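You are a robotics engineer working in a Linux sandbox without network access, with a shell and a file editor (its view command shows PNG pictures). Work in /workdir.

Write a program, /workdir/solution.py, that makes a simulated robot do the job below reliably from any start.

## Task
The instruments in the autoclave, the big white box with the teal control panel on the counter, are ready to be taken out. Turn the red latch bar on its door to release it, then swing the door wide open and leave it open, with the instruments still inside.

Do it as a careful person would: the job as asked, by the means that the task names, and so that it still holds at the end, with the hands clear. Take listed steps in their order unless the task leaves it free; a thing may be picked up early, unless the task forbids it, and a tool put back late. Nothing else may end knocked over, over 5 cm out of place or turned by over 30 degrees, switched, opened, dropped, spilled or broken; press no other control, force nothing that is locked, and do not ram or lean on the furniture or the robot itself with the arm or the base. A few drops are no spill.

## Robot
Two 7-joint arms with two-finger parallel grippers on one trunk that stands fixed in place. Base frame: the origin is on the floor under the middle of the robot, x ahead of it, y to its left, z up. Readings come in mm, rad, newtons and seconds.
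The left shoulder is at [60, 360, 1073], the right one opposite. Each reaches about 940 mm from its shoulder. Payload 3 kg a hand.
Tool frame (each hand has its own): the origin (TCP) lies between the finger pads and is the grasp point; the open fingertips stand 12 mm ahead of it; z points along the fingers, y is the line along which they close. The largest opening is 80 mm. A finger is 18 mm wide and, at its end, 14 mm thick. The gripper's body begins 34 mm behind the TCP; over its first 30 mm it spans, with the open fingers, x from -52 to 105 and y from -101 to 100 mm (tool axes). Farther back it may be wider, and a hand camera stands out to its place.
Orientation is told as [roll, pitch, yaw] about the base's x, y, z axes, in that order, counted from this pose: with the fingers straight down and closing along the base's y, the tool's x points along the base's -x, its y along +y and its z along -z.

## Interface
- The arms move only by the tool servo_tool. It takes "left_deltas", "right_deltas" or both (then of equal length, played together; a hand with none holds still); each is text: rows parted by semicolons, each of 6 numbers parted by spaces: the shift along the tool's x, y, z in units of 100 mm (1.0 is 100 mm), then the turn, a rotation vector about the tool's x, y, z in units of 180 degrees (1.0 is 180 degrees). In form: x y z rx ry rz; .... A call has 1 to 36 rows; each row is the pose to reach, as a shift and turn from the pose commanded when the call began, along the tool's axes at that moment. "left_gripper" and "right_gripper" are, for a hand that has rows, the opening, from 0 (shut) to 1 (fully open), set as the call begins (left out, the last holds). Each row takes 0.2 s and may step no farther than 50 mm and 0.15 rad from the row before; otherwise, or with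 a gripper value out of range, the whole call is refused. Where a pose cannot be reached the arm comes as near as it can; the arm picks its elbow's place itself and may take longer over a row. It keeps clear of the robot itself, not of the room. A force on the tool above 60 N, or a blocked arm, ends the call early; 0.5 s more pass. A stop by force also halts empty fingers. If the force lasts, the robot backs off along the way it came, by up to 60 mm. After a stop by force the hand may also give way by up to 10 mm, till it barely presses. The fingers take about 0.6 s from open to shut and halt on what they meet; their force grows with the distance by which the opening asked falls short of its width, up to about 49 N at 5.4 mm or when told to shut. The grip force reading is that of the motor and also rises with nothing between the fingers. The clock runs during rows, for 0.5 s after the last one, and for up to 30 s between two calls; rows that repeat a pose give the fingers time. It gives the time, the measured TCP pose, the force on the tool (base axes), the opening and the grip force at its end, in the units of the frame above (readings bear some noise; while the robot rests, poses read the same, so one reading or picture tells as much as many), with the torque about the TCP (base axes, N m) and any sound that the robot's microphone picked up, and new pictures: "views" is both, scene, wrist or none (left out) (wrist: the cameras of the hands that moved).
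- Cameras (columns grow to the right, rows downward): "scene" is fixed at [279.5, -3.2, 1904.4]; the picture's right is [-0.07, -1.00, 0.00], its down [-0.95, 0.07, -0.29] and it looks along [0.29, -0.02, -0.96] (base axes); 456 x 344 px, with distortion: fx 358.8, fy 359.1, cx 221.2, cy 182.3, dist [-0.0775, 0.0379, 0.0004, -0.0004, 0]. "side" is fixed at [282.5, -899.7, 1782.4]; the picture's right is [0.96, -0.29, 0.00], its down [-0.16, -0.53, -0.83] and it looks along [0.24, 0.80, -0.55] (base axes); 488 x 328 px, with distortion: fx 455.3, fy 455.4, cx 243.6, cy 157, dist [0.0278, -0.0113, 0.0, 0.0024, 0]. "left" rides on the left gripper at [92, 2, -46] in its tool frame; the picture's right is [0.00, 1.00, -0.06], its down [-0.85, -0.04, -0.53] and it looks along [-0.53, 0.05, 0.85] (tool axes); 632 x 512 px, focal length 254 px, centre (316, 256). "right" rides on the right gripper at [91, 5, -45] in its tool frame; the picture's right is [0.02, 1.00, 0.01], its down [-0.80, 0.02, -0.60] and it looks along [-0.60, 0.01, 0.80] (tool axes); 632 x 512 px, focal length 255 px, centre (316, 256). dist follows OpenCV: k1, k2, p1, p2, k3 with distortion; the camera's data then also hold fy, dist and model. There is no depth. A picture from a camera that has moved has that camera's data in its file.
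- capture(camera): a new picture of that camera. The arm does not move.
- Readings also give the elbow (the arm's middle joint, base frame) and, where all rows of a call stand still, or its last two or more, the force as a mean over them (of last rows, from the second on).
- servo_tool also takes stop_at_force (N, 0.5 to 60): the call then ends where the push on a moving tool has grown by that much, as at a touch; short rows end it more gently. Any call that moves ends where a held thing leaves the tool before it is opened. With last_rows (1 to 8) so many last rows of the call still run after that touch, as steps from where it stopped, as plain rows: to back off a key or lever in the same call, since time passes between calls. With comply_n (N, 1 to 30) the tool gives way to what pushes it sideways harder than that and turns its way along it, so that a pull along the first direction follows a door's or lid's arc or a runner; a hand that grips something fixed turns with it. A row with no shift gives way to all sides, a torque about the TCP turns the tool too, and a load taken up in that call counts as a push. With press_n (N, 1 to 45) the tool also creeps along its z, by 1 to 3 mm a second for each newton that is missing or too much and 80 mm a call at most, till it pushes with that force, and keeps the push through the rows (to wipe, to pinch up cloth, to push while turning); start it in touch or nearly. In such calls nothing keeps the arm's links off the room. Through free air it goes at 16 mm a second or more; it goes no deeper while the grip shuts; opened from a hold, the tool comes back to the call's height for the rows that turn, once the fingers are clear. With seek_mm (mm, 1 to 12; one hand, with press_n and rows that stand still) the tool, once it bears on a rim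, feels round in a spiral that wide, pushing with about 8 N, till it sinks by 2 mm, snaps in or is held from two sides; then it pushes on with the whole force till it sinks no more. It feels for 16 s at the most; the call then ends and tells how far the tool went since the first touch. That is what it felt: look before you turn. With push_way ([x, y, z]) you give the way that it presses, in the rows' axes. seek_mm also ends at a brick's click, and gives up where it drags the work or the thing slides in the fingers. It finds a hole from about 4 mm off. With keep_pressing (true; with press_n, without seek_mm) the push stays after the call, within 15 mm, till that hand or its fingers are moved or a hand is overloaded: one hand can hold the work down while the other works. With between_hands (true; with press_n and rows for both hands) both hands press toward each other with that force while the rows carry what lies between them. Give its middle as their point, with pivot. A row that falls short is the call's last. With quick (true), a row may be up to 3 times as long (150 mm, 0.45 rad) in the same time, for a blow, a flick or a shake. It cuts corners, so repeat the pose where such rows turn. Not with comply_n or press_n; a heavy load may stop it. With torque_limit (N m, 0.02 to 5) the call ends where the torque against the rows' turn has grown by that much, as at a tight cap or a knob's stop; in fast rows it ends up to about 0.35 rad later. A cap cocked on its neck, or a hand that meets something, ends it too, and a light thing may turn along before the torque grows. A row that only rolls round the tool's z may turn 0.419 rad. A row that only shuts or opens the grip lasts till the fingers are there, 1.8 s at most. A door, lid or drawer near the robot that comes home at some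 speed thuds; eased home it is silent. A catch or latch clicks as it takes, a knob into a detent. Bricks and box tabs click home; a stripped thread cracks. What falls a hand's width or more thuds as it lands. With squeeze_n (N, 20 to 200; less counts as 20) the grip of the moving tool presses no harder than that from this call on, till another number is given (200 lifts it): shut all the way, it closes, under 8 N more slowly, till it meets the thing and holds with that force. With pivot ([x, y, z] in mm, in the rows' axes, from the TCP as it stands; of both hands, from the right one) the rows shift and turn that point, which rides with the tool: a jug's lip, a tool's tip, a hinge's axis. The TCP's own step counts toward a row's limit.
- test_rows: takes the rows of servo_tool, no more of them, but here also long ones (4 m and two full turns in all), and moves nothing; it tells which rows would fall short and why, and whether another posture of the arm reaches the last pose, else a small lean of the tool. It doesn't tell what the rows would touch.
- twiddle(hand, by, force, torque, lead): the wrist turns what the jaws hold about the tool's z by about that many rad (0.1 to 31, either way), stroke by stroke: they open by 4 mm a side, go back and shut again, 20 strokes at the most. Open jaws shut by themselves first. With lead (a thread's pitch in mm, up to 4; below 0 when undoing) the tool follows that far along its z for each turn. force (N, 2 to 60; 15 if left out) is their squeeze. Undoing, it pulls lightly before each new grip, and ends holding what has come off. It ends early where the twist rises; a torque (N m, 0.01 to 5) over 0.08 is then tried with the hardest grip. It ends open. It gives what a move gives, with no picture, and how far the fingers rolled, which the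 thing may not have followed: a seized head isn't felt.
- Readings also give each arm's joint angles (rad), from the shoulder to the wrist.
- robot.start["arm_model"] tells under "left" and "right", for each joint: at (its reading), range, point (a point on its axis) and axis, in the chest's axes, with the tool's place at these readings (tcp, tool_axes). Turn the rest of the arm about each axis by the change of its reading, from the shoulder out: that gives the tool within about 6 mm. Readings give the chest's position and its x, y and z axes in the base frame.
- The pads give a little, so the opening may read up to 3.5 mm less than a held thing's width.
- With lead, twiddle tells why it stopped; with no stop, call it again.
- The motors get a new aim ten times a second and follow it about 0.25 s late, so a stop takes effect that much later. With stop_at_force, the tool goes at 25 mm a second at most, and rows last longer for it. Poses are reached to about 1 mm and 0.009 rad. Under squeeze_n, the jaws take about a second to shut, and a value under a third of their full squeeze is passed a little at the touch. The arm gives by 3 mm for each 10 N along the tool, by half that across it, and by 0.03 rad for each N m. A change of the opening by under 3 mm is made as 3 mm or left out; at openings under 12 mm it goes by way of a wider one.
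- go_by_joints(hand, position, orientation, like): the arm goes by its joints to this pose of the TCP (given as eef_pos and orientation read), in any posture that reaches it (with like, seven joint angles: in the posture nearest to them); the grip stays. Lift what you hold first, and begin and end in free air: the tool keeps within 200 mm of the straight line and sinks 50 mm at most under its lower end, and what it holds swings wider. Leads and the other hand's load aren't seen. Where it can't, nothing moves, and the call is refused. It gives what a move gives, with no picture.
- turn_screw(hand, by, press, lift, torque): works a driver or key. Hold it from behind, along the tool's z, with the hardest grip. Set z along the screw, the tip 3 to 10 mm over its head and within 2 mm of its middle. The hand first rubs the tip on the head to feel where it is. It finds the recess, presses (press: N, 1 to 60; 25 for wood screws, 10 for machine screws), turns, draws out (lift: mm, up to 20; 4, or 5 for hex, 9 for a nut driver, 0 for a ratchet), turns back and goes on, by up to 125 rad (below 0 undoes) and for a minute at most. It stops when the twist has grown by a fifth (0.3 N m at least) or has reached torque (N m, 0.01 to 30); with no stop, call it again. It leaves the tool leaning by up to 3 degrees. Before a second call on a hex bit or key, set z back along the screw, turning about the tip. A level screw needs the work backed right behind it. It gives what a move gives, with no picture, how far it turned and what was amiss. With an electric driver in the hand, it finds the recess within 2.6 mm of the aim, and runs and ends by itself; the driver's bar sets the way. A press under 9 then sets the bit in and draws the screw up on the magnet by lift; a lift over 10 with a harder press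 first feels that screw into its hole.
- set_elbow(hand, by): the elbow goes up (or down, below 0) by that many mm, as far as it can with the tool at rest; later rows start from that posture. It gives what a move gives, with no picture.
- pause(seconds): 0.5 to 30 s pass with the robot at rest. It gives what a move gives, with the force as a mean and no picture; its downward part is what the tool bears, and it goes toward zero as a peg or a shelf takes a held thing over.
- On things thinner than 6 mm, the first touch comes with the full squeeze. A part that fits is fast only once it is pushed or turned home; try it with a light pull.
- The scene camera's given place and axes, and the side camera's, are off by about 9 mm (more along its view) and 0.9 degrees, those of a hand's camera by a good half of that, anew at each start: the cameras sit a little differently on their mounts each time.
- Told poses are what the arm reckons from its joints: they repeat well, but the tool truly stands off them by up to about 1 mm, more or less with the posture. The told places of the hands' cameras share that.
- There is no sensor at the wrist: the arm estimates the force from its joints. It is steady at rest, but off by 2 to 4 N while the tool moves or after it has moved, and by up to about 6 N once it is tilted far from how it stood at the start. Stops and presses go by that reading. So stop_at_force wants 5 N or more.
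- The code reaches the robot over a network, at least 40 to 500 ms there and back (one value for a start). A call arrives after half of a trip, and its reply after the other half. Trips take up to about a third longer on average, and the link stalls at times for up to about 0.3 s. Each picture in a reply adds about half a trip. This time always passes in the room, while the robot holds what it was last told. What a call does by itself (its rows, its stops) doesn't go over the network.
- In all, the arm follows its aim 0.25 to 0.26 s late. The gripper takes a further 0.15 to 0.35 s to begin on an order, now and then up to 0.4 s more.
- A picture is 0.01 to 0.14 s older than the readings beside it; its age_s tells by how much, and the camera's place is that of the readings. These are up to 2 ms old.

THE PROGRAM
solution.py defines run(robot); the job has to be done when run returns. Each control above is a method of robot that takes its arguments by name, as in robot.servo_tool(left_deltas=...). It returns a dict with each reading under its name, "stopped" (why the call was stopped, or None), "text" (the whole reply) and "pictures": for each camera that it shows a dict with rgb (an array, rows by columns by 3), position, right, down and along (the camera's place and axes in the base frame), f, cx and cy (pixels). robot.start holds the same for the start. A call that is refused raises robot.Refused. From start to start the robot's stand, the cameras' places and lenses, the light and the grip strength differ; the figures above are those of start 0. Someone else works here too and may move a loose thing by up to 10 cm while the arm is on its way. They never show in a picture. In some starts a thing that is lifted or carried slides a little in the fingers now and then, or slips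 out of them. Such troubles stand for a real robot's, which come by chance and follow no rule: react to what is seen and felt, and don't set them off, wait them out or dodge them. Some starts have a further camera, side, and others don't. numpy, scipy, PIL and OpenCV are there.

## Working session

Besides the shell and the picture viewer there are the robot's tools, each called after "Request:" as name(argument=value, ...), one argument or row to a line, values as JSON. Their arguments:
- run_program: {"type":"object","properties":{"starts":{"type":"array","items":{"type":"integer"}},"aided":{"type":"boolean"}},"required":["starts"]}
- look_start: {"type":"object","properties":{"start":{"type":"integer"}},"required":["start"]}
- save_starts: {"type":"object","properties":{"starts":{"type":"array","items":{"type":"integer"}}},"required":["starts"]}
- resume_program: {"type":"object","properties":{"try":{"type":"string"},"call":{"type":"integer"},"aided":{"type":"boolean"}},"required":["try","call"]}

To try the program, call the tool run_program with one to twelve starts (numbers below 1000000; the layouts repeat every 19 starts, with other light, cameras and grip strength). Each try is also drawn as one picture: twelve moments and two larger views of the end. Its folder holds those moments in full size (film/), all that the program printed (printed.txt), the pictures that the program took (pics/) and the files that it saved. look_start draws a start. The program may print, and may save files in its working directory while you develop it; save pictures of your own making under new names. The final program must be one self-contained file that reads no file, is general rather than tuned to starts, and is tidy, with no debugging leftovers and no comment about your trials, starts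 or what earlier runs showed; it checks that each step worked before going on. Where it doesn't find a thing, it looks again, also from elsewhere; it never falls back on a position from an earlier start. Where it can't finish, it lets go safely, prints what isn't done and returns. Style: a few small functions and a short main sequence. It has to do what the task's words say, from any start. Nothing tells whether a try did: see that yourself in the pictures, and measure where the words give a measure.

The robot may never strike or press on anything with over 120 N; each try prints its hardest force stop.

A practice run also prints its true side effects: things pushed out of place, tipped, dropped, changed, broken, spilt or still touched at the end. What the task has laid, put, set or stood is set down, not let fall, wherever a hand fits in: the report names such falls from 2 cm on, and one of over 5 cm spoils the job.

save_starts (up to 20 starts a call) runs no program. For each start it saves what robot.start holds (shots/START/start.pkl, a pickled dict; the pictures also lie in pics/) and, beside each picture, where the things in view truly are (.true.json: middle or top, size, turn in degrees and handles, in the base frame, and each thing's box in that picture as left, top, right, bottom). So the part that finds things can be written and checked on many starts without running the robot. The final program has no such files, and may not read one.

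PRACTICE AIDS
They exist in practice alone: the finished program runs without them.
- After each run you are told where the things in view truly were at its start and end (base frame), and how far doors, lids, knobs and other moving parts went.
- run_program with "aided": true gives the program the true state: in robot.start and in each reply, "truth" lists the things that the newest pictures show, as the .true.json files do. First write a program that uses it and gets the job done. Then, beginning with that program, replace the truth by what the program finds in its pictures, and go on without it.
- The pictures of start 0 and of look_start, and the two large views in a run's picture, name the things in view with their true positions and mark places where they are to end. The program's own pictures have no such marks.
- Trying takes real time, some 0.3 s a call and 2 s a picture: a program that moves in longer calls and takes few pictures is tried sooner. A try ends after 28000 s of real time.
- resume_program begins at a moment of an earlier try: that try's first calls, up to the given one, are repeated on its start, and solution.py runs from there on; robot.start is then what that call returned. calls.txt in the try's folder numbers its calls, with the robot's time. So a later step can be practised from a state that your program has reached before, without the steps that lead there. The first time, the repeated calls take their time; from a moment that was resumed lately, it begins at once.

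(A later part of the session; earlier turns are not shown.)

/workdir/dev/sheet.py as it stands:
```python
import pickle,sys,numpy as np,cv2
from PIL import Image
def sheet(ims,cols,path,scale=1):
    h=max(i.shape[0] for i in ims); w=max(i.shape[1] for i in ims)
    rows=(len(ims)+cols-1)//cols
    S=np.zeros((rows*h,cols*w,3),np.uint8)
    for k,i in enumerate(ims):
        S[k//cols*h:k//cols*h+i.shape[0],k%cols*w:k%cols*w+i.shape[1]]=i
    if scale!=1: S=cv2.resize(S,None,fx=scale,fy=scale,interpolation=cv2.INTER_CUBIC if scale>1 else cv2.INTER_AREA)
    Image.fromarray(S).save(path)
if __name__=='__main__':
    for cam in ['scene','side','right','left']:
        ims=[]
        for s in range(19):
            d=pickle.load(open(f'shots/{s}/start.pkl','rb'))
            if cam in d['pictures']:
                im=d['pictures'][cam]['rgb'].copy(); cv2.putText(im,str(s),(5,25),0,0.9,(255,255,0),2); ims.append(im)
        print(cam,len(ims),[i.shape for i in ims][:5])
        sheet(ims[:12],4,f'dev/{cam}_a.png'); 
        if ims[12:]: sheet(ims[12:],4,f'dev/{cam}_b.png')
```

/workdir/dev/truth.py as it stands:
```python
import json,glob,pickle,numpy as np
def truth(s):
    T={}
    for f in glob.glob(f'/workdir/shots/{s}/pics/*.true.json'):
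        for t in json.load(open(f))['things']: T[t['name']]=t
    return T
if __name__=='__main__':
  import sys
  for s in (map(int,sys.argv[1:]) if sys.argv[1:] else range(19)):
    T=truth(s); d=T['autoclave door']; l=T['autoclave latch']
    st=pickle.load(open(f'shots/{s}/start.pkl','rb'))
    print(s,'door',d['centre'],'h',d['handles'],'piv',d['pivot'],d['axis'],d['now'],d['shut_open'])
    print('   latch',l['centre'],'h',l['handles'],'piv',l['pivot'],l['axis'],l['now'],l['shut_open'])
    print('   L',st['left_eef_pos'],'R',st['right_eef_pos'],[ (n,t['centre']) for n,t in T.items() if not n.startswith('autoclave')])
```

```bash
cd /workdir; cat > dev/kin.py <<'E'
import pickle,numpy as np
from scipy.spatial.transform import Rotation as Rot
from scipy.optimize import least_squares
from truth import truth
M=pickle.load(open('/workdir/shots/0/start.pkl','rb'))['arm_model']
CH=np.array([0,0,1073.])
def fk(h,q):
    m=M[h]; R=np.eye(3); t=np.zeros(3); pts=[]
    for i in range(7):
        p=np.array(m['point'][i]); a=np.array(m['axis'][i]); a/=np.linalg.norm(a)
        pts.append(R@p+t+CH)
        Q=Rot.from_rotvec(a*(q[i]-m['at'][i])).as_matrix()
        t=t+R@(p-Q@p); R=R@Q
    return R@np.array(m['tcp'])+t+CH, R@np.array(m['tool_axes']).T, np.array(pts)
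def ik(h,p,R,q0,w=3):
    rg=np.array(M[h]['range'])
    def f(q):
        a,B,_=fk(h,q)
        return np.r_[a-p,300*Rot.from_matrix(B@R.T).as_rotvec(),w*(q-q0)]
    r=least_squares(f,np.clip(q0,rg[:,0]+1e-3,rg[:,1]-1e-3),bounds=(rg[:,0],rg[:,1]))
    return r.x,np.linalg.norm(r.fun[:6])
def frame(z,x):
    z=np.array(z,float); z/=np.linalg.norm(z); x=np.array(x,float); x-=z*(x@z); x/=np.linalg.norm(x)
    return np.c_[x,np.cross(z,x),z]
def rz(d): return Rot.from_euler('z',d,degrees=True).as_matrix()
if __name__=='__main__':
    np.set_printoptions(precision=2,suppress=True,linewidth=160)
    for s in range(19):
        T=truth(s); d=T['autoclave door']; l=T['autoclave latch']
        hp=np.array(d['pivot']); lp=np.array(l['pivot'])
        dd=hp-lp
        yaw=np.arctan2(l['axis'][1],l['axis'][0])
        A=rz(np.degrees(yaw)); sc=np.linalg.norm(dd[:2])/281.3
        g=lambda p:(np.array(p)-lp)@A/sc
        print(s,'%.3f'%sc,'yaw %.1f %.1f'%(np.degrees(yaw),np.degrees(np.arctan2(-dd[0],dd[1]))),'hinge',g(hp),'handle',g(d['handles'][0]),'bar',g(l['handles'][0]),'lc',g(l['centre']),'dc',g(d['centre']))
    for s in [0,5,10,9,18]:
        T=truth(s); d=T['autoclave door']; l=T['autoclave latch']
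        n=np.array(l['axis']); n/=np.linalg.norm(n); t=np.cross([0,0,1],n)
        lp=np.array(l['pivot']); hp=np.array(d['pivot'])
        for sign in (1,-1):
            print('start',s,'sign',sign)
            q=np.array([0.2,0.3,0.5,1.8,-2.2,2.3,0])
            for a in (0,40,80):
                Q=Rot.from_rotvec(n*np.radians(a)).as_matrix()
                q,e=ik('right',lp+Q@(np.array(l['handles'][0])-lp),Q@frame(n,sign*t),q); print(' latch',a,q,'%.1f'%e,fk('right',q)[2][[3,4]].ravel())
            for a in (0,20,40,60):
                Q=rz(-a)
                q,e=ik('right',hp+Q@(np.array(d['handles'][0])-hp),Q@frame(n,[0,0,sign]),q); print(' door',a,q,'%.1f'%e,fk('right',q)[2][[3,4]].ravel())
E
cd dev; python3 kin.py
```

```text
0 1.000 yaw -2.9 -2.4 hinge [  -2.05  281.29 -196.03] handle [ -34.61   -8.74 -127.02] bar [-29.42  47.6    0.  ] lc [-21.98  18.93   0.  ] dc [ 14.93 121.92 -77.01]
1 0.884 yaw 4.0 3.9 hinge [   0.41  281.3  -196.9 ] handle [ -34.66   -8.92 -126.74] bar [-29.58  47.45   0.  ] lc [-22.52  18.59   0.  ] dc [ 15.31 121.44 -76.95]
2 0.985 yaw 4.6 4.8 hinge [  -0.93  281.3  -197.04] handle [ -34.3    -8.46 -127.98] bar [-28.83  47.14   0.  ] lc [-21.91  19.07   0.  ] dc [ 14.86 122.1  -77.19]
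3 0.896 yaw 0.6 0.5 hinge [   0.58  281.3  -196.46] handle [ -34.69   -8.58 -127.25] bar [-28.54  48.29   0.  ] lc [-22.13  19.2    0.  ] dc [ 15.74 122.63 -77.02]
4 0.891 yaw -3.4 -3.7 hinge [   1.12  281.3  -196.51] handle [ -33.29   -7.62 -128.01] bar [-28.74  47.77   0.  ] lc [-21.45  20.09   0.  ] dc [ 16.28 122.47 -77.48]
5 0.915 yaw 6.3 6.2 hinge [   0.48  281.3  -196.62] handle [ -33.9    -8.32 -127.8 ] bar [-28.71  48.25   0.  ] lc [-22.07  18.94   0.  ] dc [ 15.8  122.44 -77.55]
6 0.890 yaw -3.4 -3.2 hinge [  -1.12  281.3  -195.48] handle [ -34.36   -8.81 -126.95] bar [-28.75  47.8    0.  ] lc [-22.52  18.91   0.  ] dc [ 15.16 122.46 -76.39]
7 0.992 yaw 1.7 1.6 hinge [   0.37  281.3  -196.53] handle [ -33.52   -8.07 -126.99] bar [-28.8   48.25   0.  ] lc [-21.59  19.81   0.  ] dc [ 15.78 122.54 -77.6 ]
8 0.911 yaw 1.7 1.8 hinge [  -0.35  281.3  -196.59] handle [ -34.33   -8.86 -127.4 ] bar [-28.22  48.09   0.  ] lc [-21.4   19.32   0.  ] dc [ 15.76 122.59 -76.88]
9 0.876 yaw -2.9 -2.8 hinge [  -0.34  281.3  -196.45] handle [ -33.88   -8.56 -126.78] bar [-28.69  47.74   0.  ] lc [-21.56  19.51   0.  ] dc [ 15.63 122.   -77.67]
10 0.998 yaw -4.0 -4.3 hinge [   1.4   281.3  -196.36] handle [ -34.56   -8.44 -127.23] bar [-28.41  47.22   0.  ] lc [-21.46  19.59   0.  ] dc [ 15.59 121.61 -77.14]
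11 0.988 yaw 5.1 5.0 hinge [   0.94  281.3  -196.28] handle [ -33.24   -8.18 -127.48] bar [-28.16  48.25   0.  ] lc [-21.54  20.22   0.  ] dc [ 16.1  122.48 -76.89]
12 1.000 yaw 2.3 2.0 hinge [   1.24  281.3  -196.09] handle [ -33.35   -7.68 -127.06] bar [-28.11  48.18   0.  ] lc [-21.23  19.87   0.  ] dc [ 15.91 122.52 -77.03]
13 1.002 yaw 4.6 4.5 hinge [   0.48  281.3  -195.61] handle [ -33.71   -8.32 -126.75] bar [-28.17  48.31   0.  ] lc [-21.45  19.74   0.  ] dc [ 15.84 122.88 -76.85]
14 0.885 yaw -0.6 -0.5 hinge [  -0.55  281.3  -196.56] handle [ -33.81   -8.25 -127.65] bar [-28.73  48.29   0.  ] lc [-21.67  20.12   0.  ] dc [ 15.72 122.17 -77.95]
15 0.890 yaw 3.4 3.4 hinge [  -0.    281.3  -196.56] handle [ -34.24   -8.07 -128.04] bar [-28.63  47.85   0.  ] lc [-21.35  19.28   0.  ] dc [ 15.25 122.86 -77.5 ]
16 0.910 yaw 4.6 4.9 hinge [  -1.75  281.29 -195.63] handle [ -33.74   -8.33 -126.39] bar [-29.27  47.55   0.  ] lc [-21.6   19.37   0.  ] dc [ 15.29 122.26 -76.93]
17 0.976 yaw 4.0 4.0 hinge [   0.18  281.3  -196.64] handle [ -33.48   -8.95 -128.02] bar [-28.53  47.17   0.  ] lc [-21.26  18.94   0.  ] dc [ 15.73 122.1  -77.84]
18 1.014 yaw 5.7 5.4 hinge [   1.37  281.3  -196.22] handle [ -33.56   -8.54 -127.2 ] bar [-27.86  48.37   0.  ] lc [-20.8   19.92   0.  ] dc [ 16.19 122.25 -77.9 ]
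start 0 sign 1
 latch 0 [ 0.13  0.19  0.34  1.89 -2.3   0.72 -2.34] 0.2 [ 190.31 -315.16 1369.06  524.13 -139.83 1259.1 ]
 latch 40 [ 0.08  0.14  0.36  1.87 -2.27  0.66 -1.69] 0.0 [ 179.13 -321.05 1374.55  523.49 -153.64 1287.04]
 latch 80 [ 0.02  0.1   0.37  1.89 -2.29  0.6  -0.97] 0.0 [ 166.12 -328.2  1380.2   522.14 -180.57 1304.58]
 door 0 [ 0.03  0.28  0.38  2.09 -2.57  0.91 -0.49] 0.0 [ 219.71 -324.78 1355.66  517.17 -176.23 1146.56]
 door 20 [ 0.17  0.2   0.51  2.24 -2.01  1.31 -0.69] 0.0 [ 184.31 -297.55 1368.45  417.78  -82.87 1136.77]
 door 40 [ 0.4   0.38  0.6   2.04 -1.62  1.82 -0.77] 0.0 [ 207.54 -247.52 1341.75  358.33   48.35 1132.  ]
 door 60 [ 0.69  0.74  0.56  1.49 -1.45  2.3  -0.82] 0.1 [ 235.71 -158.17 1260.18  348.29  194.49 1128.94]
start 0 sign -1
 latch 0 [-0.08  0.21  0.57  1.9  -2.31  0.75  0.77] 0.1 [ 195.71 -326.49 1368.13  524.07 -141.63 1257.34]
 latch 40 [-0.15  0.16  0.61  1.88 -2.28  0.69  1.43] 0.0 [ 183.32 -330.62 1373.95  523.41 -155.2  1285.46]
 latch 80 [-0.69  0.19  1.14  1.91 -2.32  0.68  2.08] 0.3 [ 179.58 -361.84 1376.87  521.99 -186.13 1298.44]
 door 0 [-0.85  0.92  1.39  2.16 -2.84  1.21  2.08] 0.1 [ 292.82 -503.5  1251.44  515.41 -211.61 1111.74]
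 door 20 [-0.66  0.92  1.48  2.32 -2.52  1.87  2.08] 0.0 [ 312.66 -453.75 1257.43  409.65 -102.16 1111.66]
 door 40 [-0.23  1.14  1.47  2.11 -2.39  2.5   2.08] 0.0 [ 361.44 -346.07 1197.82  347.71   36.89 1111.67]
 door 60 [ 0.26  1.3   1.41  1.56 -2.38  2.83  2.08] 0.0 [ 336.75 -202.57 1145.55  337.06  188.73 1111.66]
start 5 sign 1
 latch 0 [ 0.35  0.58  0.2   1.52 -2.46  0.68 -2.25] 0.2 [ 279.49 -261.34 1293.76  598.3   -63.24 1178.05]
 latch 40 [ 0.24  0.55  0.33  1.52 -2.46  0.66 -1.63] 0.0 [ 278.5  -280.34 1302.25  600.05  -78.07 1202.47]
 latch 80 [ 0.09  0.52  0.45  1.55 -2.5   0.65 -0.95] 0.0 [ 277.38 -303.82 1310.13  603.09 -105.36 1216.33]
 door 0 [ 0.08  0.72  0.46  1.67 -2.74  0.9  -0.57] 0.0 [ 319.61 -302.66 1262.62  598.5  -107.05 1067.1 ]
 door 20 [ 0.19  0.62  0.54  1.89 -2.28  1.34 -0.72] 0.0 [ 288.61 -272.07 1288.99  492.92  -27.83 1059.06]
 door 40 [ 0.39  0.74  0.62  1.76 -1.93  1.79 -0.81] 0.0 [ 283.53 -215.17 1261.95  420.32   88.59 1053.89]
 door 60 [ 0.69  1.05  0.62  1.21 -1.77  2.19 -0.93] 0.1 [ 266.38 -127.53 1173.04  389.18  223.07 1045.51]
start 5 sign -1
 latch 0 [-0.08  0.71  0.78  1.56 -2.59  0.83  0.66] 0.1 [ 314.12 -322.61 1274.65  599.86  -76.88 1164.02]
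 latch 40 [-0.23  0.75  0.97  1.57 -2.61  0.84  1.24] 0.0 [ 319.35 -351.73 1271.26  601.73  -93.1  1183.83]
 latch 80 [-0.42  0.86  1.19  1.61 -2.68  0.87  1.82] 0.0 [ 328.4  -394.77 1255.73  605.17 -124.1  1189.33]
 door 0 [-0.38  1.05  1.09  1.68 -2.86  1.01  2.08] 22.9 [ 359.84 -400.32 1195.93  601.99 -124.3  1056.47]
 door 20 [-0.33  1.08  1.18  1.95 -2.73  1.65  2.08] 0.0 [ 362.07 -382.19 1195.08  488.46  -46.21 1035.67]
 door 40 [-0.03  1.19  1.22  1.82 -2.52  2.18  2.08] 0.0 [ 365.58 -290.56 1164.88  412.82   77.33 1035.66]
 door 60 [ 0.42  1.37  1.22  1.27 -2.46  2.49  2.02] 0.1 [ 316.88 -161.56 1108.67  382.23  217.96 1031.45]
start 10 sign 1
 latch 0 [ 0.14  0.37  0.21  1.6  -2.34  0.58 -2.37] 0.2 [ 245.57 -316.33 1338.14  607.98 -182.62 1267.1 ]
 latch 40 [ 0.05  0.34  0.29  1.58 -2.3   0.54 -1.74] 0.0 [ 239.76 -327.33 1343.67  607.02 -197.62 1293.07]
 latch 80 [-0.06  0.31  0.37  1.59 -2.33  0.5  -1.04] 0.1 [ 231.96 -341.17 1349.98  605.08 -225.47 1309.18]
 door 0 [-0.09  0.45  0.4   1.82 -2.65  0.79 -0.54] 0.0 [ 268.25 -345.79 1324.14  599.31 -220.02 1154.29]
 door 20 [ 0.04  0.32  0.49  2.06 -2.13  1.22 -0.75] 0.0 [ 226.86 -313.98 1349.91  501.13 -123.02 1143.56]
 door 40 [ 0.26  0.44  0.59  1.93 -1.75  1.73 -0.85] 0.0 [ 239.67 -265.5  1328.79  443.49   10.21 1137.18]
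 door 60 [ 0.56  0.78  0.56  1.41 -1.6   2.21 -0.94] 0.1 [ 267.17 -178.   1247.92  434.83  157.44 1131.14]
start 10 sign -1
 latch 0 [-0.26  0.44  0.7   1.63 -2.4   0.69  0.64] 0.1 [ 259.79 -357.4  1331.3   607.53 -189.9  1258.55]
 latch 40 [-0.38  0.44  0.83  1.61 -2.37  0.66  1.26] 0.0 [ 254.92 -372.29 1334.72  606.51 -205.03 1282.98]
 latch 80 [-0.55  0.45  0.98  1.63 -2.39  0.64  1.92] 0.0 [ 248.21 -394.75 1337.59  604.45 -234.56 1296.32]
 door 0 [-0.77  0.94  1.26  1.87 -2.86  1.01  2.08] 0.1 [ 308.8  -490.84 1239.2   597.13 -251.39 1121.73]
 door 20 [-0.67  0.85  1.35  2.12 -2.53  1.63  2.08] 0.0 [ 305.65 -450.74 1268.1   494.11 -138.8  1121.66]
 door 40 [-0.3   0.98  1.35  1.98 -2.32  2.22  2.08] 0.0 [ 344.26 -362.88 1233.71  435.82    2.26 1121.67]
 door 60 [ 0.2   1.17  1.26  1.46 -2.28  2.6   2.04] 0.1 [ 339.46 -224.57 1173.99  428.01  154.12 1118.99]
start 9 sign 1
 latch 0 [ 0.26  0.47  0.22  1.81 -2.47  0.88 -2.15] 0.1 [ 262.18 -287.6  1319.02  565.75 -119.22 1135.29]
 latch 40 [ 0.16  0.42  0.31  1.83 -2.47  0.85 -1.5 ] 0.0 [ 254.63 -303.22 1329.01  565.17 -132.09 1160.05]
 latch 80 [ 0.04  0.38  0.39  1.86 -2.5   0.83 -0.8 ] 0.0 [ 246.63 -320.45 1338.04  563.94 -156.71 1174.42]
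 door 0 [ 0.05  0.63  0.38  1.92 -2.68  1.08 -0.47] 0.0 [ 305.27 -317.05 1284.28  559.25 -159.38 1029.52]
 door 20 [ 0.17  0.59  0.49  2.04 -2.2   1.46 -0.61] 0.0 [ 286.89 -280.6  1294.04  474.05  -66.38 1023.2 ]
 door 40 [ 0.36  0.74  0.58  1.84 -1.82  1.86 -0.68] 0.0 [ 291.49 -224.24 1259.07  426.39   56.13 1019.35]
 door 60 [ 0.62  1.05  0.59  1.29 -1.63  2.24 -0.78] 0.1 [ 284.54 -144.34 1171.56  421.08  188.24 1013.41]
start 9 sign -1
 latch 0 [-0.16  0.57  0.71  1.84 -2.56  1.    0.83] 0.1 [ 287.99 -342.79 1306.16  565.23 -130.11 1126.8 ]
 latch 40 [-0.32  0.57  0.87  1.86 -2.57  0.99  1.45] 0.0 [ 283.96 -366.97 1310.56  564.55 -144.47 1149.23]
 latch 80 [-0.53  0.62  1.07  1.9  -2.63  1.    2.08] 0.0 [ 283.59 -406.51 1306.42  563.1  -173.53 1158.57]
 door 0 [-0.58  1.06  1.14  1.94 -2.86  1.24  2.08] 33.5 [ 345.47 -458.91 1196.95  560.1  -178.77 1024.53]
 door 20 [-0.48  1.2   1.22  2.11 -2.82  1.88  2.08] 0.0 [ 366.22 -433.54 1159.38  463.66  -91.03  993.67]
 door 40 [-0.16  1.37  1.28  1.92 -2.66  2.4   2.08] 0.0 [ 383.05 -333.02 1112.42  411.68   40.26  993.66]
 door 60 [ 0.27  1.53  1.34  1.37 -2.6   2.67  2.06] 0.1 [ 344.12 -199.09 1068.15  407.25  181.16  992.68]
start 18 sign 1
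 latch 0 [ 0.2   0.26  0.28  1.73 -2.4   0.56 -2.31] 0.2 [ 209.06 -306.67 1358.63  549.85 -126.73 1282.81]
 latch 40 [ 0.12  0.23  0.34  1.7  -2.35  0.51 -1.67] 0.0 [ 202.91 -315.23 1363.2   551.44 -141.87 1310.8 ]
 latch 80 [ 0.02  0.2   0.39  1.7  -2.38  0.45 -0.96] 0.1 [ 195.98 -325.94 1367.94  554.24 -169.84 1328.53]
 door 0 [-0.    0.34  0.43  1.94 -2.7   0.78 -0.47] 0.0 [ 236.89 -325.95 1345.39  547.97 -165.1  1167.56]
 door 20 [ 0.12  0.19  0.53  2.19 -2.14  1.17 -0.7 ] 0.0 [ 183.71 -302.87 1369.77  434.57  -88.81 1156.43]
 door 40 [ 0.34  0.3   0.64  2.1  -1.71  1.68 -0.81] 0.0 [ 192.67 -261.48 1354.66  354.19   32.05 1149.68]
 door 60 [ 0.64  0.64  0.62  1.63 -1.51  2.2  -0.85] 0.1 [ 225.31 -176.55 1286.68  321.98  177.54 1146.88]
start 18 sign -1
 latch 0 [-0.16  0.31  0.69  1.75 -2.42  0.63  0.74] 0.1 [ 221.94 -332.92 1355.28  550.46 -132.28 1277.25]
 latch 40 [-0.27  0.29  0.79  1.72 -2.38  0.58  1.37] 0.0 [ 215.56 -342.5  1359.6   552.   -147.47 1304.51]
 latch 80 [-0.42  0.27  0.89  1.72 -2.39  0.52  2.07] 0.1 [ 208.   -355.57 1364.06  554.91 -176.44 1321.23]
 door 0 [-0.76  0.91  1.35  2.   -2.86  1.    2.08] 3.0 [ 303.82 -481.56 1253.05  551.5  -200.77 1134.41]
 door 20 [-0.68  0.84  1.47  2.27 -2.54  1.63  2.08] 0.0 [ 297.74 -448.2  1278.77  429.51 -108.7  1131.66]
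 door 40 [-0.28  1.    1.48  2.16 -2.34  2.29  2.08] 0.0 [ 341.56 -356.93 1238.39  346.69   21.03 1131.67]
 door 60 [ 0.21  1.19  1.4   1.68 -2.3   2.72  2.08] 0.0 [ 334.81 -218.17 1177.92  313.24  171.27 1131.66]
```

```bash
cd /workdir; cat > dev/base.py <<'E'
import pickle
import numpy as np
from scipy.spatial.transform import Rotation as Rot
DOWN = np.diag([-1.0, 1.0, -1.0])
UP = np.array([0.0, 0.0, 1.0])
def unit(v):
    v = np.asarray(v, float); return v / np.linalg.norm(v)
def frame(z, x):
    z = unit(z); x = unit(x - z * np.dot(x, z)); return np.c_[x, np.cross(z, x), z]
def turn(axis, deg): return Rot.from_rotvec(unit(axis) * np.radians(deg)).as_matrix()
def pose(r, h): return np.array(r[h + '_eef_pos'], float), Rot.from_euler('xyz', r[h + '_orientation']).as_matrix() @ DOWN
def rpy(R): return [float(a) for a in Rot.from_matrix(R @ DOWN).as_euler('xyz')]
def rows(p0, R0, way, step=40, ang=0.13):
    out = []; p, R = p0, R0
    for p1, R1 in way:
        rv = Rot.from_matrix(R.T @ R1).as_rotvec()
        n = max(1, int(np.ceil(max(np.linalg.norm(p1 - p) / step, np.linalg.norm(rv) / ang))))
        for k in range(1, n + 1):
            pk = p + (p1 - p) * k / n; Rk = R @ Rot.from_rotvec(rv * k / n).as_matrix()
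            out.append(np.r_[R0.T @ (pk - p0) / 100, Rot.from_matrix(R0.T @ Rk).as_rotvec() / np.pi])
        p, R = p1, R1
    return '; '.join(' '.join('%.5f' % v for v in r) for r in out)
class A:
    def __init__(s, robot): s.robot = robot; s.r = robot.start; s.pics = []
    def pose(s, h): return pose(s.r, h)
    def show(s, h, tag):
        r = s.r
        print(tag, 't', r['time_s'], r[h + '_eef_pos'], r[h + '_orientation'], 'F', r[h + '_ft_force'], 'T', r[h + '_wrist_torque'], 'gap', r[h + '_finger_gap'], r[h + '_grip_force'], 'q', r[h + '_joint angles'], 'stop', r['stopped'])
        for l in r['text'].split('\n'):
            if not l.startswith(('left_', 'right_', 'time_s', 'chest')): print('    >', l[:300])
    def move(s, h, way, tag='', step=40, ang=0.13, grip=None, **k):
        k[h + '_deltas'] = rows(*s.pose(h), way, step, ang)
        if grip is not None: k[h + '_gripper'] = grip
        s.r = s.robot.servo_tool(**k); s.show(h, tag)
        for c, p in s.r.get('pictures', {}).items(): s.pics.append((c, p, s.pose(h)))
        for t in s.r.get('truth', []) or []:
            if t['name'] in ('autoclave door', 'autoclave latch'): print('      ', t['name'], t['now'], t['handles'])
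        return s.r
    def joints(s, h, p, R, like, tag=''):
        s.r = s.robot.go_by_joints(hand=h, position=[float(v) for v in p], orientation=rpy(R), like=like); s.show(h, tag)
    def save(s, T=None):
        pickle.dump((s.pics, T), open('mypics.pkl', 'wb'))
E
cat dev/base.py > solution.py; cat >> solution.py <<'E'
def run(robot):
    a = A(robot)
    T = {t['name']: t for t in robot.start['truth']}
    d, l = T['autoclave door'], T['autoclave latch']
    lp, hp = np.array(l['pivot']), np.array(d['pivot'])
    t = unit((hp - lp) * [1, 1, 0]); n = np.cross(t, UP)
    H = np.array(d['handles'][0]); B = np.array(l['handles'][0])
    R = frame(n, UP)
    a.joints('right', lp - 190 * n - 0 * UP, R, [0.02, 0.1, 0.37, 1.89, -2.29, 0.6, -0.8], 'view')
    a.move('right', [(lp - 190 * n, R)], 'v1', views='both')
    a.move('right', [(lp - 170 * n + 120 * t, R)], 'v2', views='wrist')
    a.move('right', [(lp - 90 * n + 30 * t - 20 * UP, R)], 'v3', views='wrist')
    a.move('right', [(lp - 90 * n - 60 * t - 20 * UP, turn(UP, 15) @ R)], 'v4', views='wrist')
    a.move('right', [(lp - 90 * n - 0 * t - 100 * UP, R)], 'v5', views='both')
    a.save(T)
E
```

```text
(no output)
```

Request:
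run_program(
  starts=[0],
  aided=true,
)

```text
start 0: the program ran to its end; ended at 12 s after 6 calls; force stops 0; side effects: none; picture: runs/002_start0/film.png
truly, at the start (base frame, mm): autoclave door middle [782.0, -17.0, 1119.0], turned to 0.0 degrees (shut 0.0, open 100.0); autoclave latch middle [740.0, -118.0, 1196.0], turned to -0.0 degrees (shut 0.0, open 80.0); distilled-water jug middle [807.0, 297.0, 971.0], turned 139.0 degrees; autoclave switch middle [761.0, -287.0, 960.0], turned to -9.0 degrees (shut -9.0, open 9.0); autoclave tank middle [846.0, -280.0, 1053.0], turned -93.0 degrees; curette pouch middle [647.0, -443.0, 913.0], turned 180.0 degrees; autoclave start key middle [769.0, -136.0, 960.0], slid to -0.0 (shut 0.0, open 3.0); autoclave programme dial middle [766.0, -58.0, 956.0], turned to -30.0 degrees (shut -30.0, open 30.0)
truly, at the end (base frame, mm): autoclave door middle [782.0, -17.0, 1119.0], turned to 0.0 degrees (shut 0.0, open 100.0); autoclave latch middle [740.0, -118.0, 1196.0], turned to -0.0 degrees (shut 0.0, open 80.0); autoclave start key middle [769.0, -136.0, 960.0], slid to -0.0 (shut 0.0, open 3.0); autoclave programme dial middle [766.0, -58.0, 956.0], turned to -30.0 degrees (shut -30.0, open 30.0); autoclave switch middle [761.0, -287.0, 960.0], turned to -9.0 degrees (shut -9.0, open 9.0); autoclave tank middle [846.0, -280.0, 1053.0], turned -93.0 degrees; autoclave middle [970.0, -110.0, 1127.0], turned -93.0 degrees; distilled-water jug middle [807.0, 297.0, 971.0], turned 139.0 degrees; curette pouch middle [647.0, -443.0, 913.0], turned 180.0 degrees; steam vent valve middle [1000.0, -271.0, 1281.0], turned to 0.0 degrees (shut 0.0, open 90.0)
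truly, parts that move: autoclave door turns from 0 (shut) to 100 (open) degrees: 0 at the start, 0 to 0 on the way, 0 at the end; autoclave latch turns from 0 (shut) to 80 (open) degrees: -0 at the start, -0 to -0 on the way, -0 at the end; autoclave switch turns from -9 (shut) to 9 (open) degrees: -9 at the start, -9 to -9 on the way, -9 at the end; autoclave start key slides from 0 (shut) to 3 (open) mm: -0 at the start, -0 to -0 on the way, -0 at the end; autoclave programme dial turns from -30 (shut) to 30 (open) degrees: -30 at the start, -30 to -30 on the way, -30 at the end; steam vent valve turns from 0 (shut) to 90 (open) degrees: 0 at the start, 0 to 0 on the way, 0 at the end
solution.py:51: UserWarning: Gimbal lock detected. Setting third angle to zero since it is not possible to uniquely determine all angles.
  a.joints('right', lp - 190 * n - 0 * UP, R, [0.02, 0.1, 0.37, 1.89, -2.29, 0.6, -0.8], 'view')
view t 3.8 [571.2, -129.6, 1195.9] [2.273, 1.567, -0.911] F [1.3, 0.9, 0.1] T [0.29, -0.18, 0.41] gap 80.0 0.0 q [-0.12, -0.365, 0.604, 2.412, -2.241, 0.637, -0.565] stop None
v1 t 4.6 [571.5, -129.7, 1196.1] [2.508, 1.571, -0.675] F [1.4, 0.8, 0.1] T [0.29, -0.18, 0.42] gap 80.0 0.2 q [-0.12, -0.365, 0.604, 2.412, -2.239, 0.635, -0.567] stop None
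    > right joints allow a turn about the tool's z of: [2.793, -4.363]
       autoclave door 0.0 [[726.0, -145.0, 1069.0]]
       autoclave latch -0.0 [[734.0, -89.0, 1196.0]]
v2 t 6.0 [595.3, -11.2, 1196.3] [2.351, 1.571, -0.836] F [1.0, 1.6, -1.1] T [0.36, -0.32, 0.19] gap 80.0 0.0 q [-0.068, -0.054, 0.787, 2.173, -2.054, 0.897, -0.819] stop None
    > right joints allow a turn about the tool's z of: [2.793, -2.793]
       autoclave door 0.0 [[726.0, -145.0, 1069.0]]
       autoclave latch -0.0 [[734.0, -89.0, 1196.0]]
v3 t 7.5 [673.4, -104.6, 1175.2] [2.615, 1.571, -0.567] F [1.6, 0.8, -0.3] T [0.31, -0.27, 0.52] gap 80.0 0.0 q [-0.171, 0.03, 0.656, 2.131, -2.339, 0.775, -0.66] stop None
    > right joints allow a turn about the tool's z of: [2.618, -2.967]
       autoclave door 0.0 [[726.0, -145.0, 1069.0]]
       autoclave latch -0.0 [[734.0, -89.0, 1196.0]]
v4 t 10.6 [668.2, -194.6, 1176.0] [-1.279, 1.569, 2.074] F [3.2, 0.6, -1.0] T [0.24, -0.15, 0.41] gap 80.0 0.0 q [-1.342, 0.874, 1.754, 2.274, -2.85, 0.737, -1.093] stop None
    > right joints allow a turn about the tool's z of: [3.665, -2.618]
       autoclave door 0.0 [[726.0, -145.0, 1069.0]]
       autoclave latch -0.0 [[734.0, -89.0, 1196.0]]
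v5 t 11.8 [669.9, -133.6, 1095.9] [-2.204, 1.566, 0.901] F [2.5, -0.5, -0.2] T [0.32, -0.3, 0.49] gap 80.0 0.1 q [-0.967, 0.78, 1.524, 2.316, -2.723, 1.25, -1.002] stop None
    > right joints allow a turn about the tool's z of: [3.316, -2.967]
       autoclave door 0.0 [[726.0, -145.0, 1069.0]]
       autoclave latch -0.0 [[734.0, -89.0, 1196.0]]
```

Request:
save_starts(
  starts=[19,20,21,38,39,1900,190000,190001],
)

```text
shots/19: start.pkl, pics/000_scene.true.json, pics/000_right.true.json, pics/000_left.true.json, pics/000_side.true.json
shots/20: start.pkl, pics/000_scene.true.json, pics/000_right.true.json, pics/000_left.true.json, pics/000_side.true.json
shots/21: start.pkl, pics/000_scene.true.json, pics/000_right.true.json, pics/000_left.true.json, pics/000_side.true.json
shots/38: start.pkl, pics/000_scene.true.json, pics/000_right.true.json, pics/000_left.true.json, pics/000_side.true.json
shots/39: start.pkl, pics/000_scene.true.json, pics/000_right.true.json, pics/000_left.true.json, pics/000_side.true.json
shots/1900: start.pkl, pics/000_scene.true.json, pics/000_right.true.json, pics/000_left.true.json, pics/000_side.true.json
shots/190000: start.pkl, pics/000_scene.true.json, pics/000_right.true.json, pics/000_left.true.json, pics/000_side.true.json
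shots/190001: start.pkl, pics/000_scene.true.json, pics/000_right.true.json, pics/000_left.true.json, pics/000_side.true.json
```

```bash
cd /workdir; python3 dev/truth.py 0 19 38 1900 190000 1 20 39 190001 2 21; ls -R runs/002_start0 | head -60
```

```text
0 door [782.0, -17.0, 1119.0] h [[726.0, -145.0, 1069.0]] piv [773.0, 143.0, 1000.0] [0.0, 0.0, -1.0] 0.0 [0.0, 100.0]
   latch [740.0, -118.0, 1196.0] h [[734.0, -89.0, 1196.0]] piv [761.0, -138.0, 1196.0] [1.0, -0.05, 0.0] -0.0 [0.0, 80.0]
   L [616.8, 257.3, 1237.9] R [523.2, -279.6, 1287.7] [('distilled-water jug', [807.0, 297.0, 971.0]), ('curette pouch', [647.0, -443.0, 913.0])]
19 door [782.0, -17.0, 1119.0] h [[726.0, -145.0, 1069.0]] piv [773.0, 143.0, 1000.0] [0.0, 0.0, -1.0] 0.0 [0.0, 100.0]
   latch [740.0, -118.0, 1196.0] h [[734.0, -89.0, 1196.0]] piv [761.0, -138.0, 1196.0] [1.0, -0.05, 0.0] -0.0 [0.0, 80.0]
   L [507.9, 192.5, 1222.3] R [596.1, -261.4, 1286.3] [('distilled-water jug', [807.0, 297.0, 971.0]), ('curette pouch', [647.0, -443.0, 913.0])]
38 door [782.0, -17.0, 1119.0] h [[726.0, -145.0, 1069.0]] piv [773.0, 143.0, 1000.0] [0.0, 0.0, -1.0] 0.0 [0.0, 100.0]
   latch [740.0, -118.0, 1196.0] h [[734.0, -89.0, 1196.0]] piv [761.0, -138.0, 1196.0] [1.0, -0.05, 0.0] -0.0 [0.0, 80.0]
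   L [511.4, 213.2, 1236.5] R [644.9, -261.5, 1233.3] [('curette pouch', [647.0, -443.0, 913.0]), ('distilled-water jug', [807.0, 297.0, 971.0])]
1900 door [782.0, -17.0, 1119.0] h [[726.0, -145.0, 1069.0]] piv [773.0, 143.0, 1000.0] [0.0, 0.0, -1.0] 0.0 [0.0, 100.0]
   latch [740.0, -117.0, 1196.0] h [[734.0, -89.0, 1196.0]] piv [761.0, -138.0, 1196.0] [1.0, -0.05, 0.0] -0.0 [0.0, 80.0]
   L [507.1, 185.3, 1269.0] R [587.1, -289.1, 1243.0] [('curette pouch', [647.0, -442.0, 913.0]), ('distilled-water jug', [806.0, 297.0, 971.0])]
190000 door [782.0, -17.0, 1119.0] h [[726.0, -145.0, 1069.0]] piv [773.0, 143.0, 1000.0] [0.0, 0.0, -1.0] 0.0 [0.0, 100.0]
   latch [740.0, -117.0, 1196.0] h [[734.0, -89.0, 1196.0]] piv [761.0, -138.0, 1196.0] [1.0, -0.05, 0.0] -0.0 [0.0, 80.0]
   L [592.4, 237.3, 1312.9] R [471.2, -234.2, 1217.7] [('curette pouch', [647.0, -442.0, 913.0]), ('distilled-water jug', [806.0, 297.0, 971.0])]
1 door [827.0, 37.0, 991.0] h [[791.0, -81.0, 947.0]] piv [804.0, 177.0, 885.0] [0.0, 0.0, -1.0] 0.0 [0.0, 100.0]
   latch [800.0, -56.0, 1059.0] h [[792.0, -31.0, 1059.0]] piv [821.0, -71.0, 1059.0] [1.0, 0.07, 0.0] -0.0 [0.0, 80.0]
   L [518.1, 258.4, 1107.0] R [607.3, -195.3, 1162.3] [('curette pouch', [767.0, -387.0, 808.0]), ('steam vent valve', [1045.0, -164.0, 1135.0]), ('distilled-water jug', [881.0, 289.0, 864.0])]
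20 door [827.0, 37.0, 991.0] h [[791.0, -81.0, 947.0]] piv [804.0, 177.0, 885.0] [0.0, 0.0, -1.0] 0.0 [0.0, 100.0]
   latch [800.0, -56.0, 1059.0] h [[792.0, -31.0, 1059.0]] piv [821.0, -71.0, 1059.0] [1.0, 0.07, 0.0] -0.0 [0.0, 80.0]
   L [470.4, 238.1, 1096.9] R [523.8, -244.6, 1131.7] [('curette pouch', [767.0, -387.0, 808.0])]
39 door [827.0, 37.0, 991.0] h [[791.0, -81.0, 947.0]] piv [804.0, 177.0, 885.0] [0.0, 0.0, -1.0] 0.0 [0.0, 100.0]
   latch [800.0, -56.0, 1059.0] h [[792.0, -31.0, 1059.0]] piv [821.0, -71.0, 1059.0] [1.0, 0.07, 0.0] -0.0 [0.0, 80.0]
   L [643.7, 242.2, 1124.6] R [613.5, -316.3, 1101.1] [('curette pouch', [767.0, -387.0, 808.0]), ('distilled-water jug', [881.0, 289.0, 864.0]), ('clean instrument tray', [772.0, 522.0, 814.0]), ('distiller switch', [913.0, 469.0, 849.0])]
190001 door [827.0, 37.0, 991.0] h [[791.0, -81.0, 947.0]] piv [804.0, 177.0, 885.0] [0.0, 0.0, -1.0] 0.0 [0.0, 100.0]
   latch [800.0, -56.0, 1059.0] h [[792.0, -31.0, 1059.0]] piv [821.0, -71.0, 1059.0] [1.0, 0.07, 0.0] -0.0 [0.0, 80.0]
   L [610.7, 258.9, 1171.5] R [525.3, -198.6, 1163.3] [('ultraviolet cabinet start key', [956.0, 308.0, 1369.0]), ('ultraviolet cabinet timer', [946.0, 377.0, 1366.0]), ('ultraviolet cabinet switch', [962.0, 216.0, 1369.0]), ('distilled-water jug', [881.0, 289.0, 864.0])]
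2 door [836.0, 47.0, 1114.0] h [[798.0, -85.0, 1064.0]] piv [808.0, 202.0, 996.0] [0.0, 0.0, -1.0] 0.0 [0.0, 100.0]
   latch [808.0, -57.0, 1190.0] h [[799.0, -30.0, 1190.0]] piv [831.0, -74.0, 1190.0] [1.0, 0.08, 0.0] -0.0 [0.0, 80.0]
   L [516.6, 278.2, 1210.9] R [461.0, -245.7, 1291.4] [('distilled-water jug', [836.0, 337.0, 973.0])]
21 door [836.0, 47.0, 1114.0] h [[798.0, -85.0, 1064.0]] piv [808.0, 202.0, 996.0] [0.0, 0.0, -1.0] 0.0 [0.0, 100.0]
   latch [808.0, -57.0, 1190.0] h [[799.0, -30.0, 1190.0]] piv [831.0, -74.0, 1190.0] [1.0, 0.08, 0.0] -0.0 [0.0, 80.0]
   L [535.4, 206.6, 1248.5] R [623.4, -297.0, 1210.4] [('curette pouch', [825.0, -402.0, 910.0]), ('distilled-water jug', [836.0, 337.0, 973.0])]
runs/002_start0:
calls.txt
film
film.png
mypics.pkl
pics
printed.txt
solution.py

runs/002_start0/film:
00_0s.png
01_0s.png
02_5s.png
03_5s.png
04_5s.png
05_11s.png
06_11s.png
07_12s.png
08_12s.png
09_12s.png
10_12s.png
11_12s.png

runs/002_start0/pics:
000_left.json
000_left.png
000_right.json
000_right.png
000_scene.json
000_scene.png
000_side.json
000_side.png
002_right.json
002_right.png
002_scene.json
002_scene.png
003_right.json
003_right.png
004_right.json
004_right.png
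005_right.json
005_right.png
007_right.json
007_right.png
007_scene.json
007_scene.png
```

View /workdir/runs/002_start0/film.png

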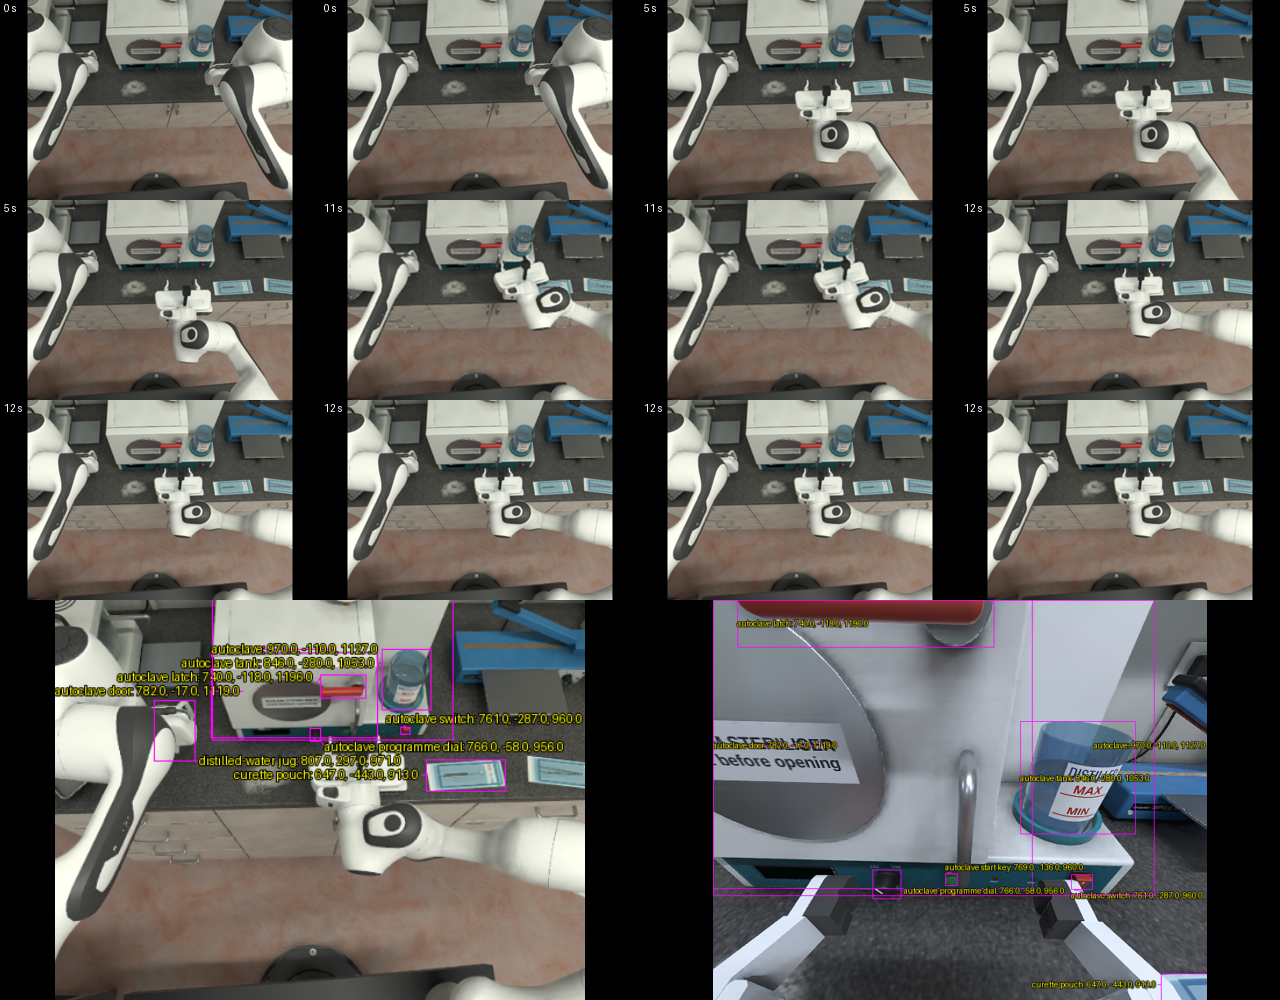

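```bash
cd /workdir; python3 -c "
import sys; sys.path.insert(0,'dev')
from sheet import *
ims=[np.array(Image.open(f'runs/002_start0/pics/00{i}_right.png').convert('RGB')) for i in (2,3,4,5)]
sheet(ims,2,'dev/v.png',1.5)"
```

```text
(no output)
```

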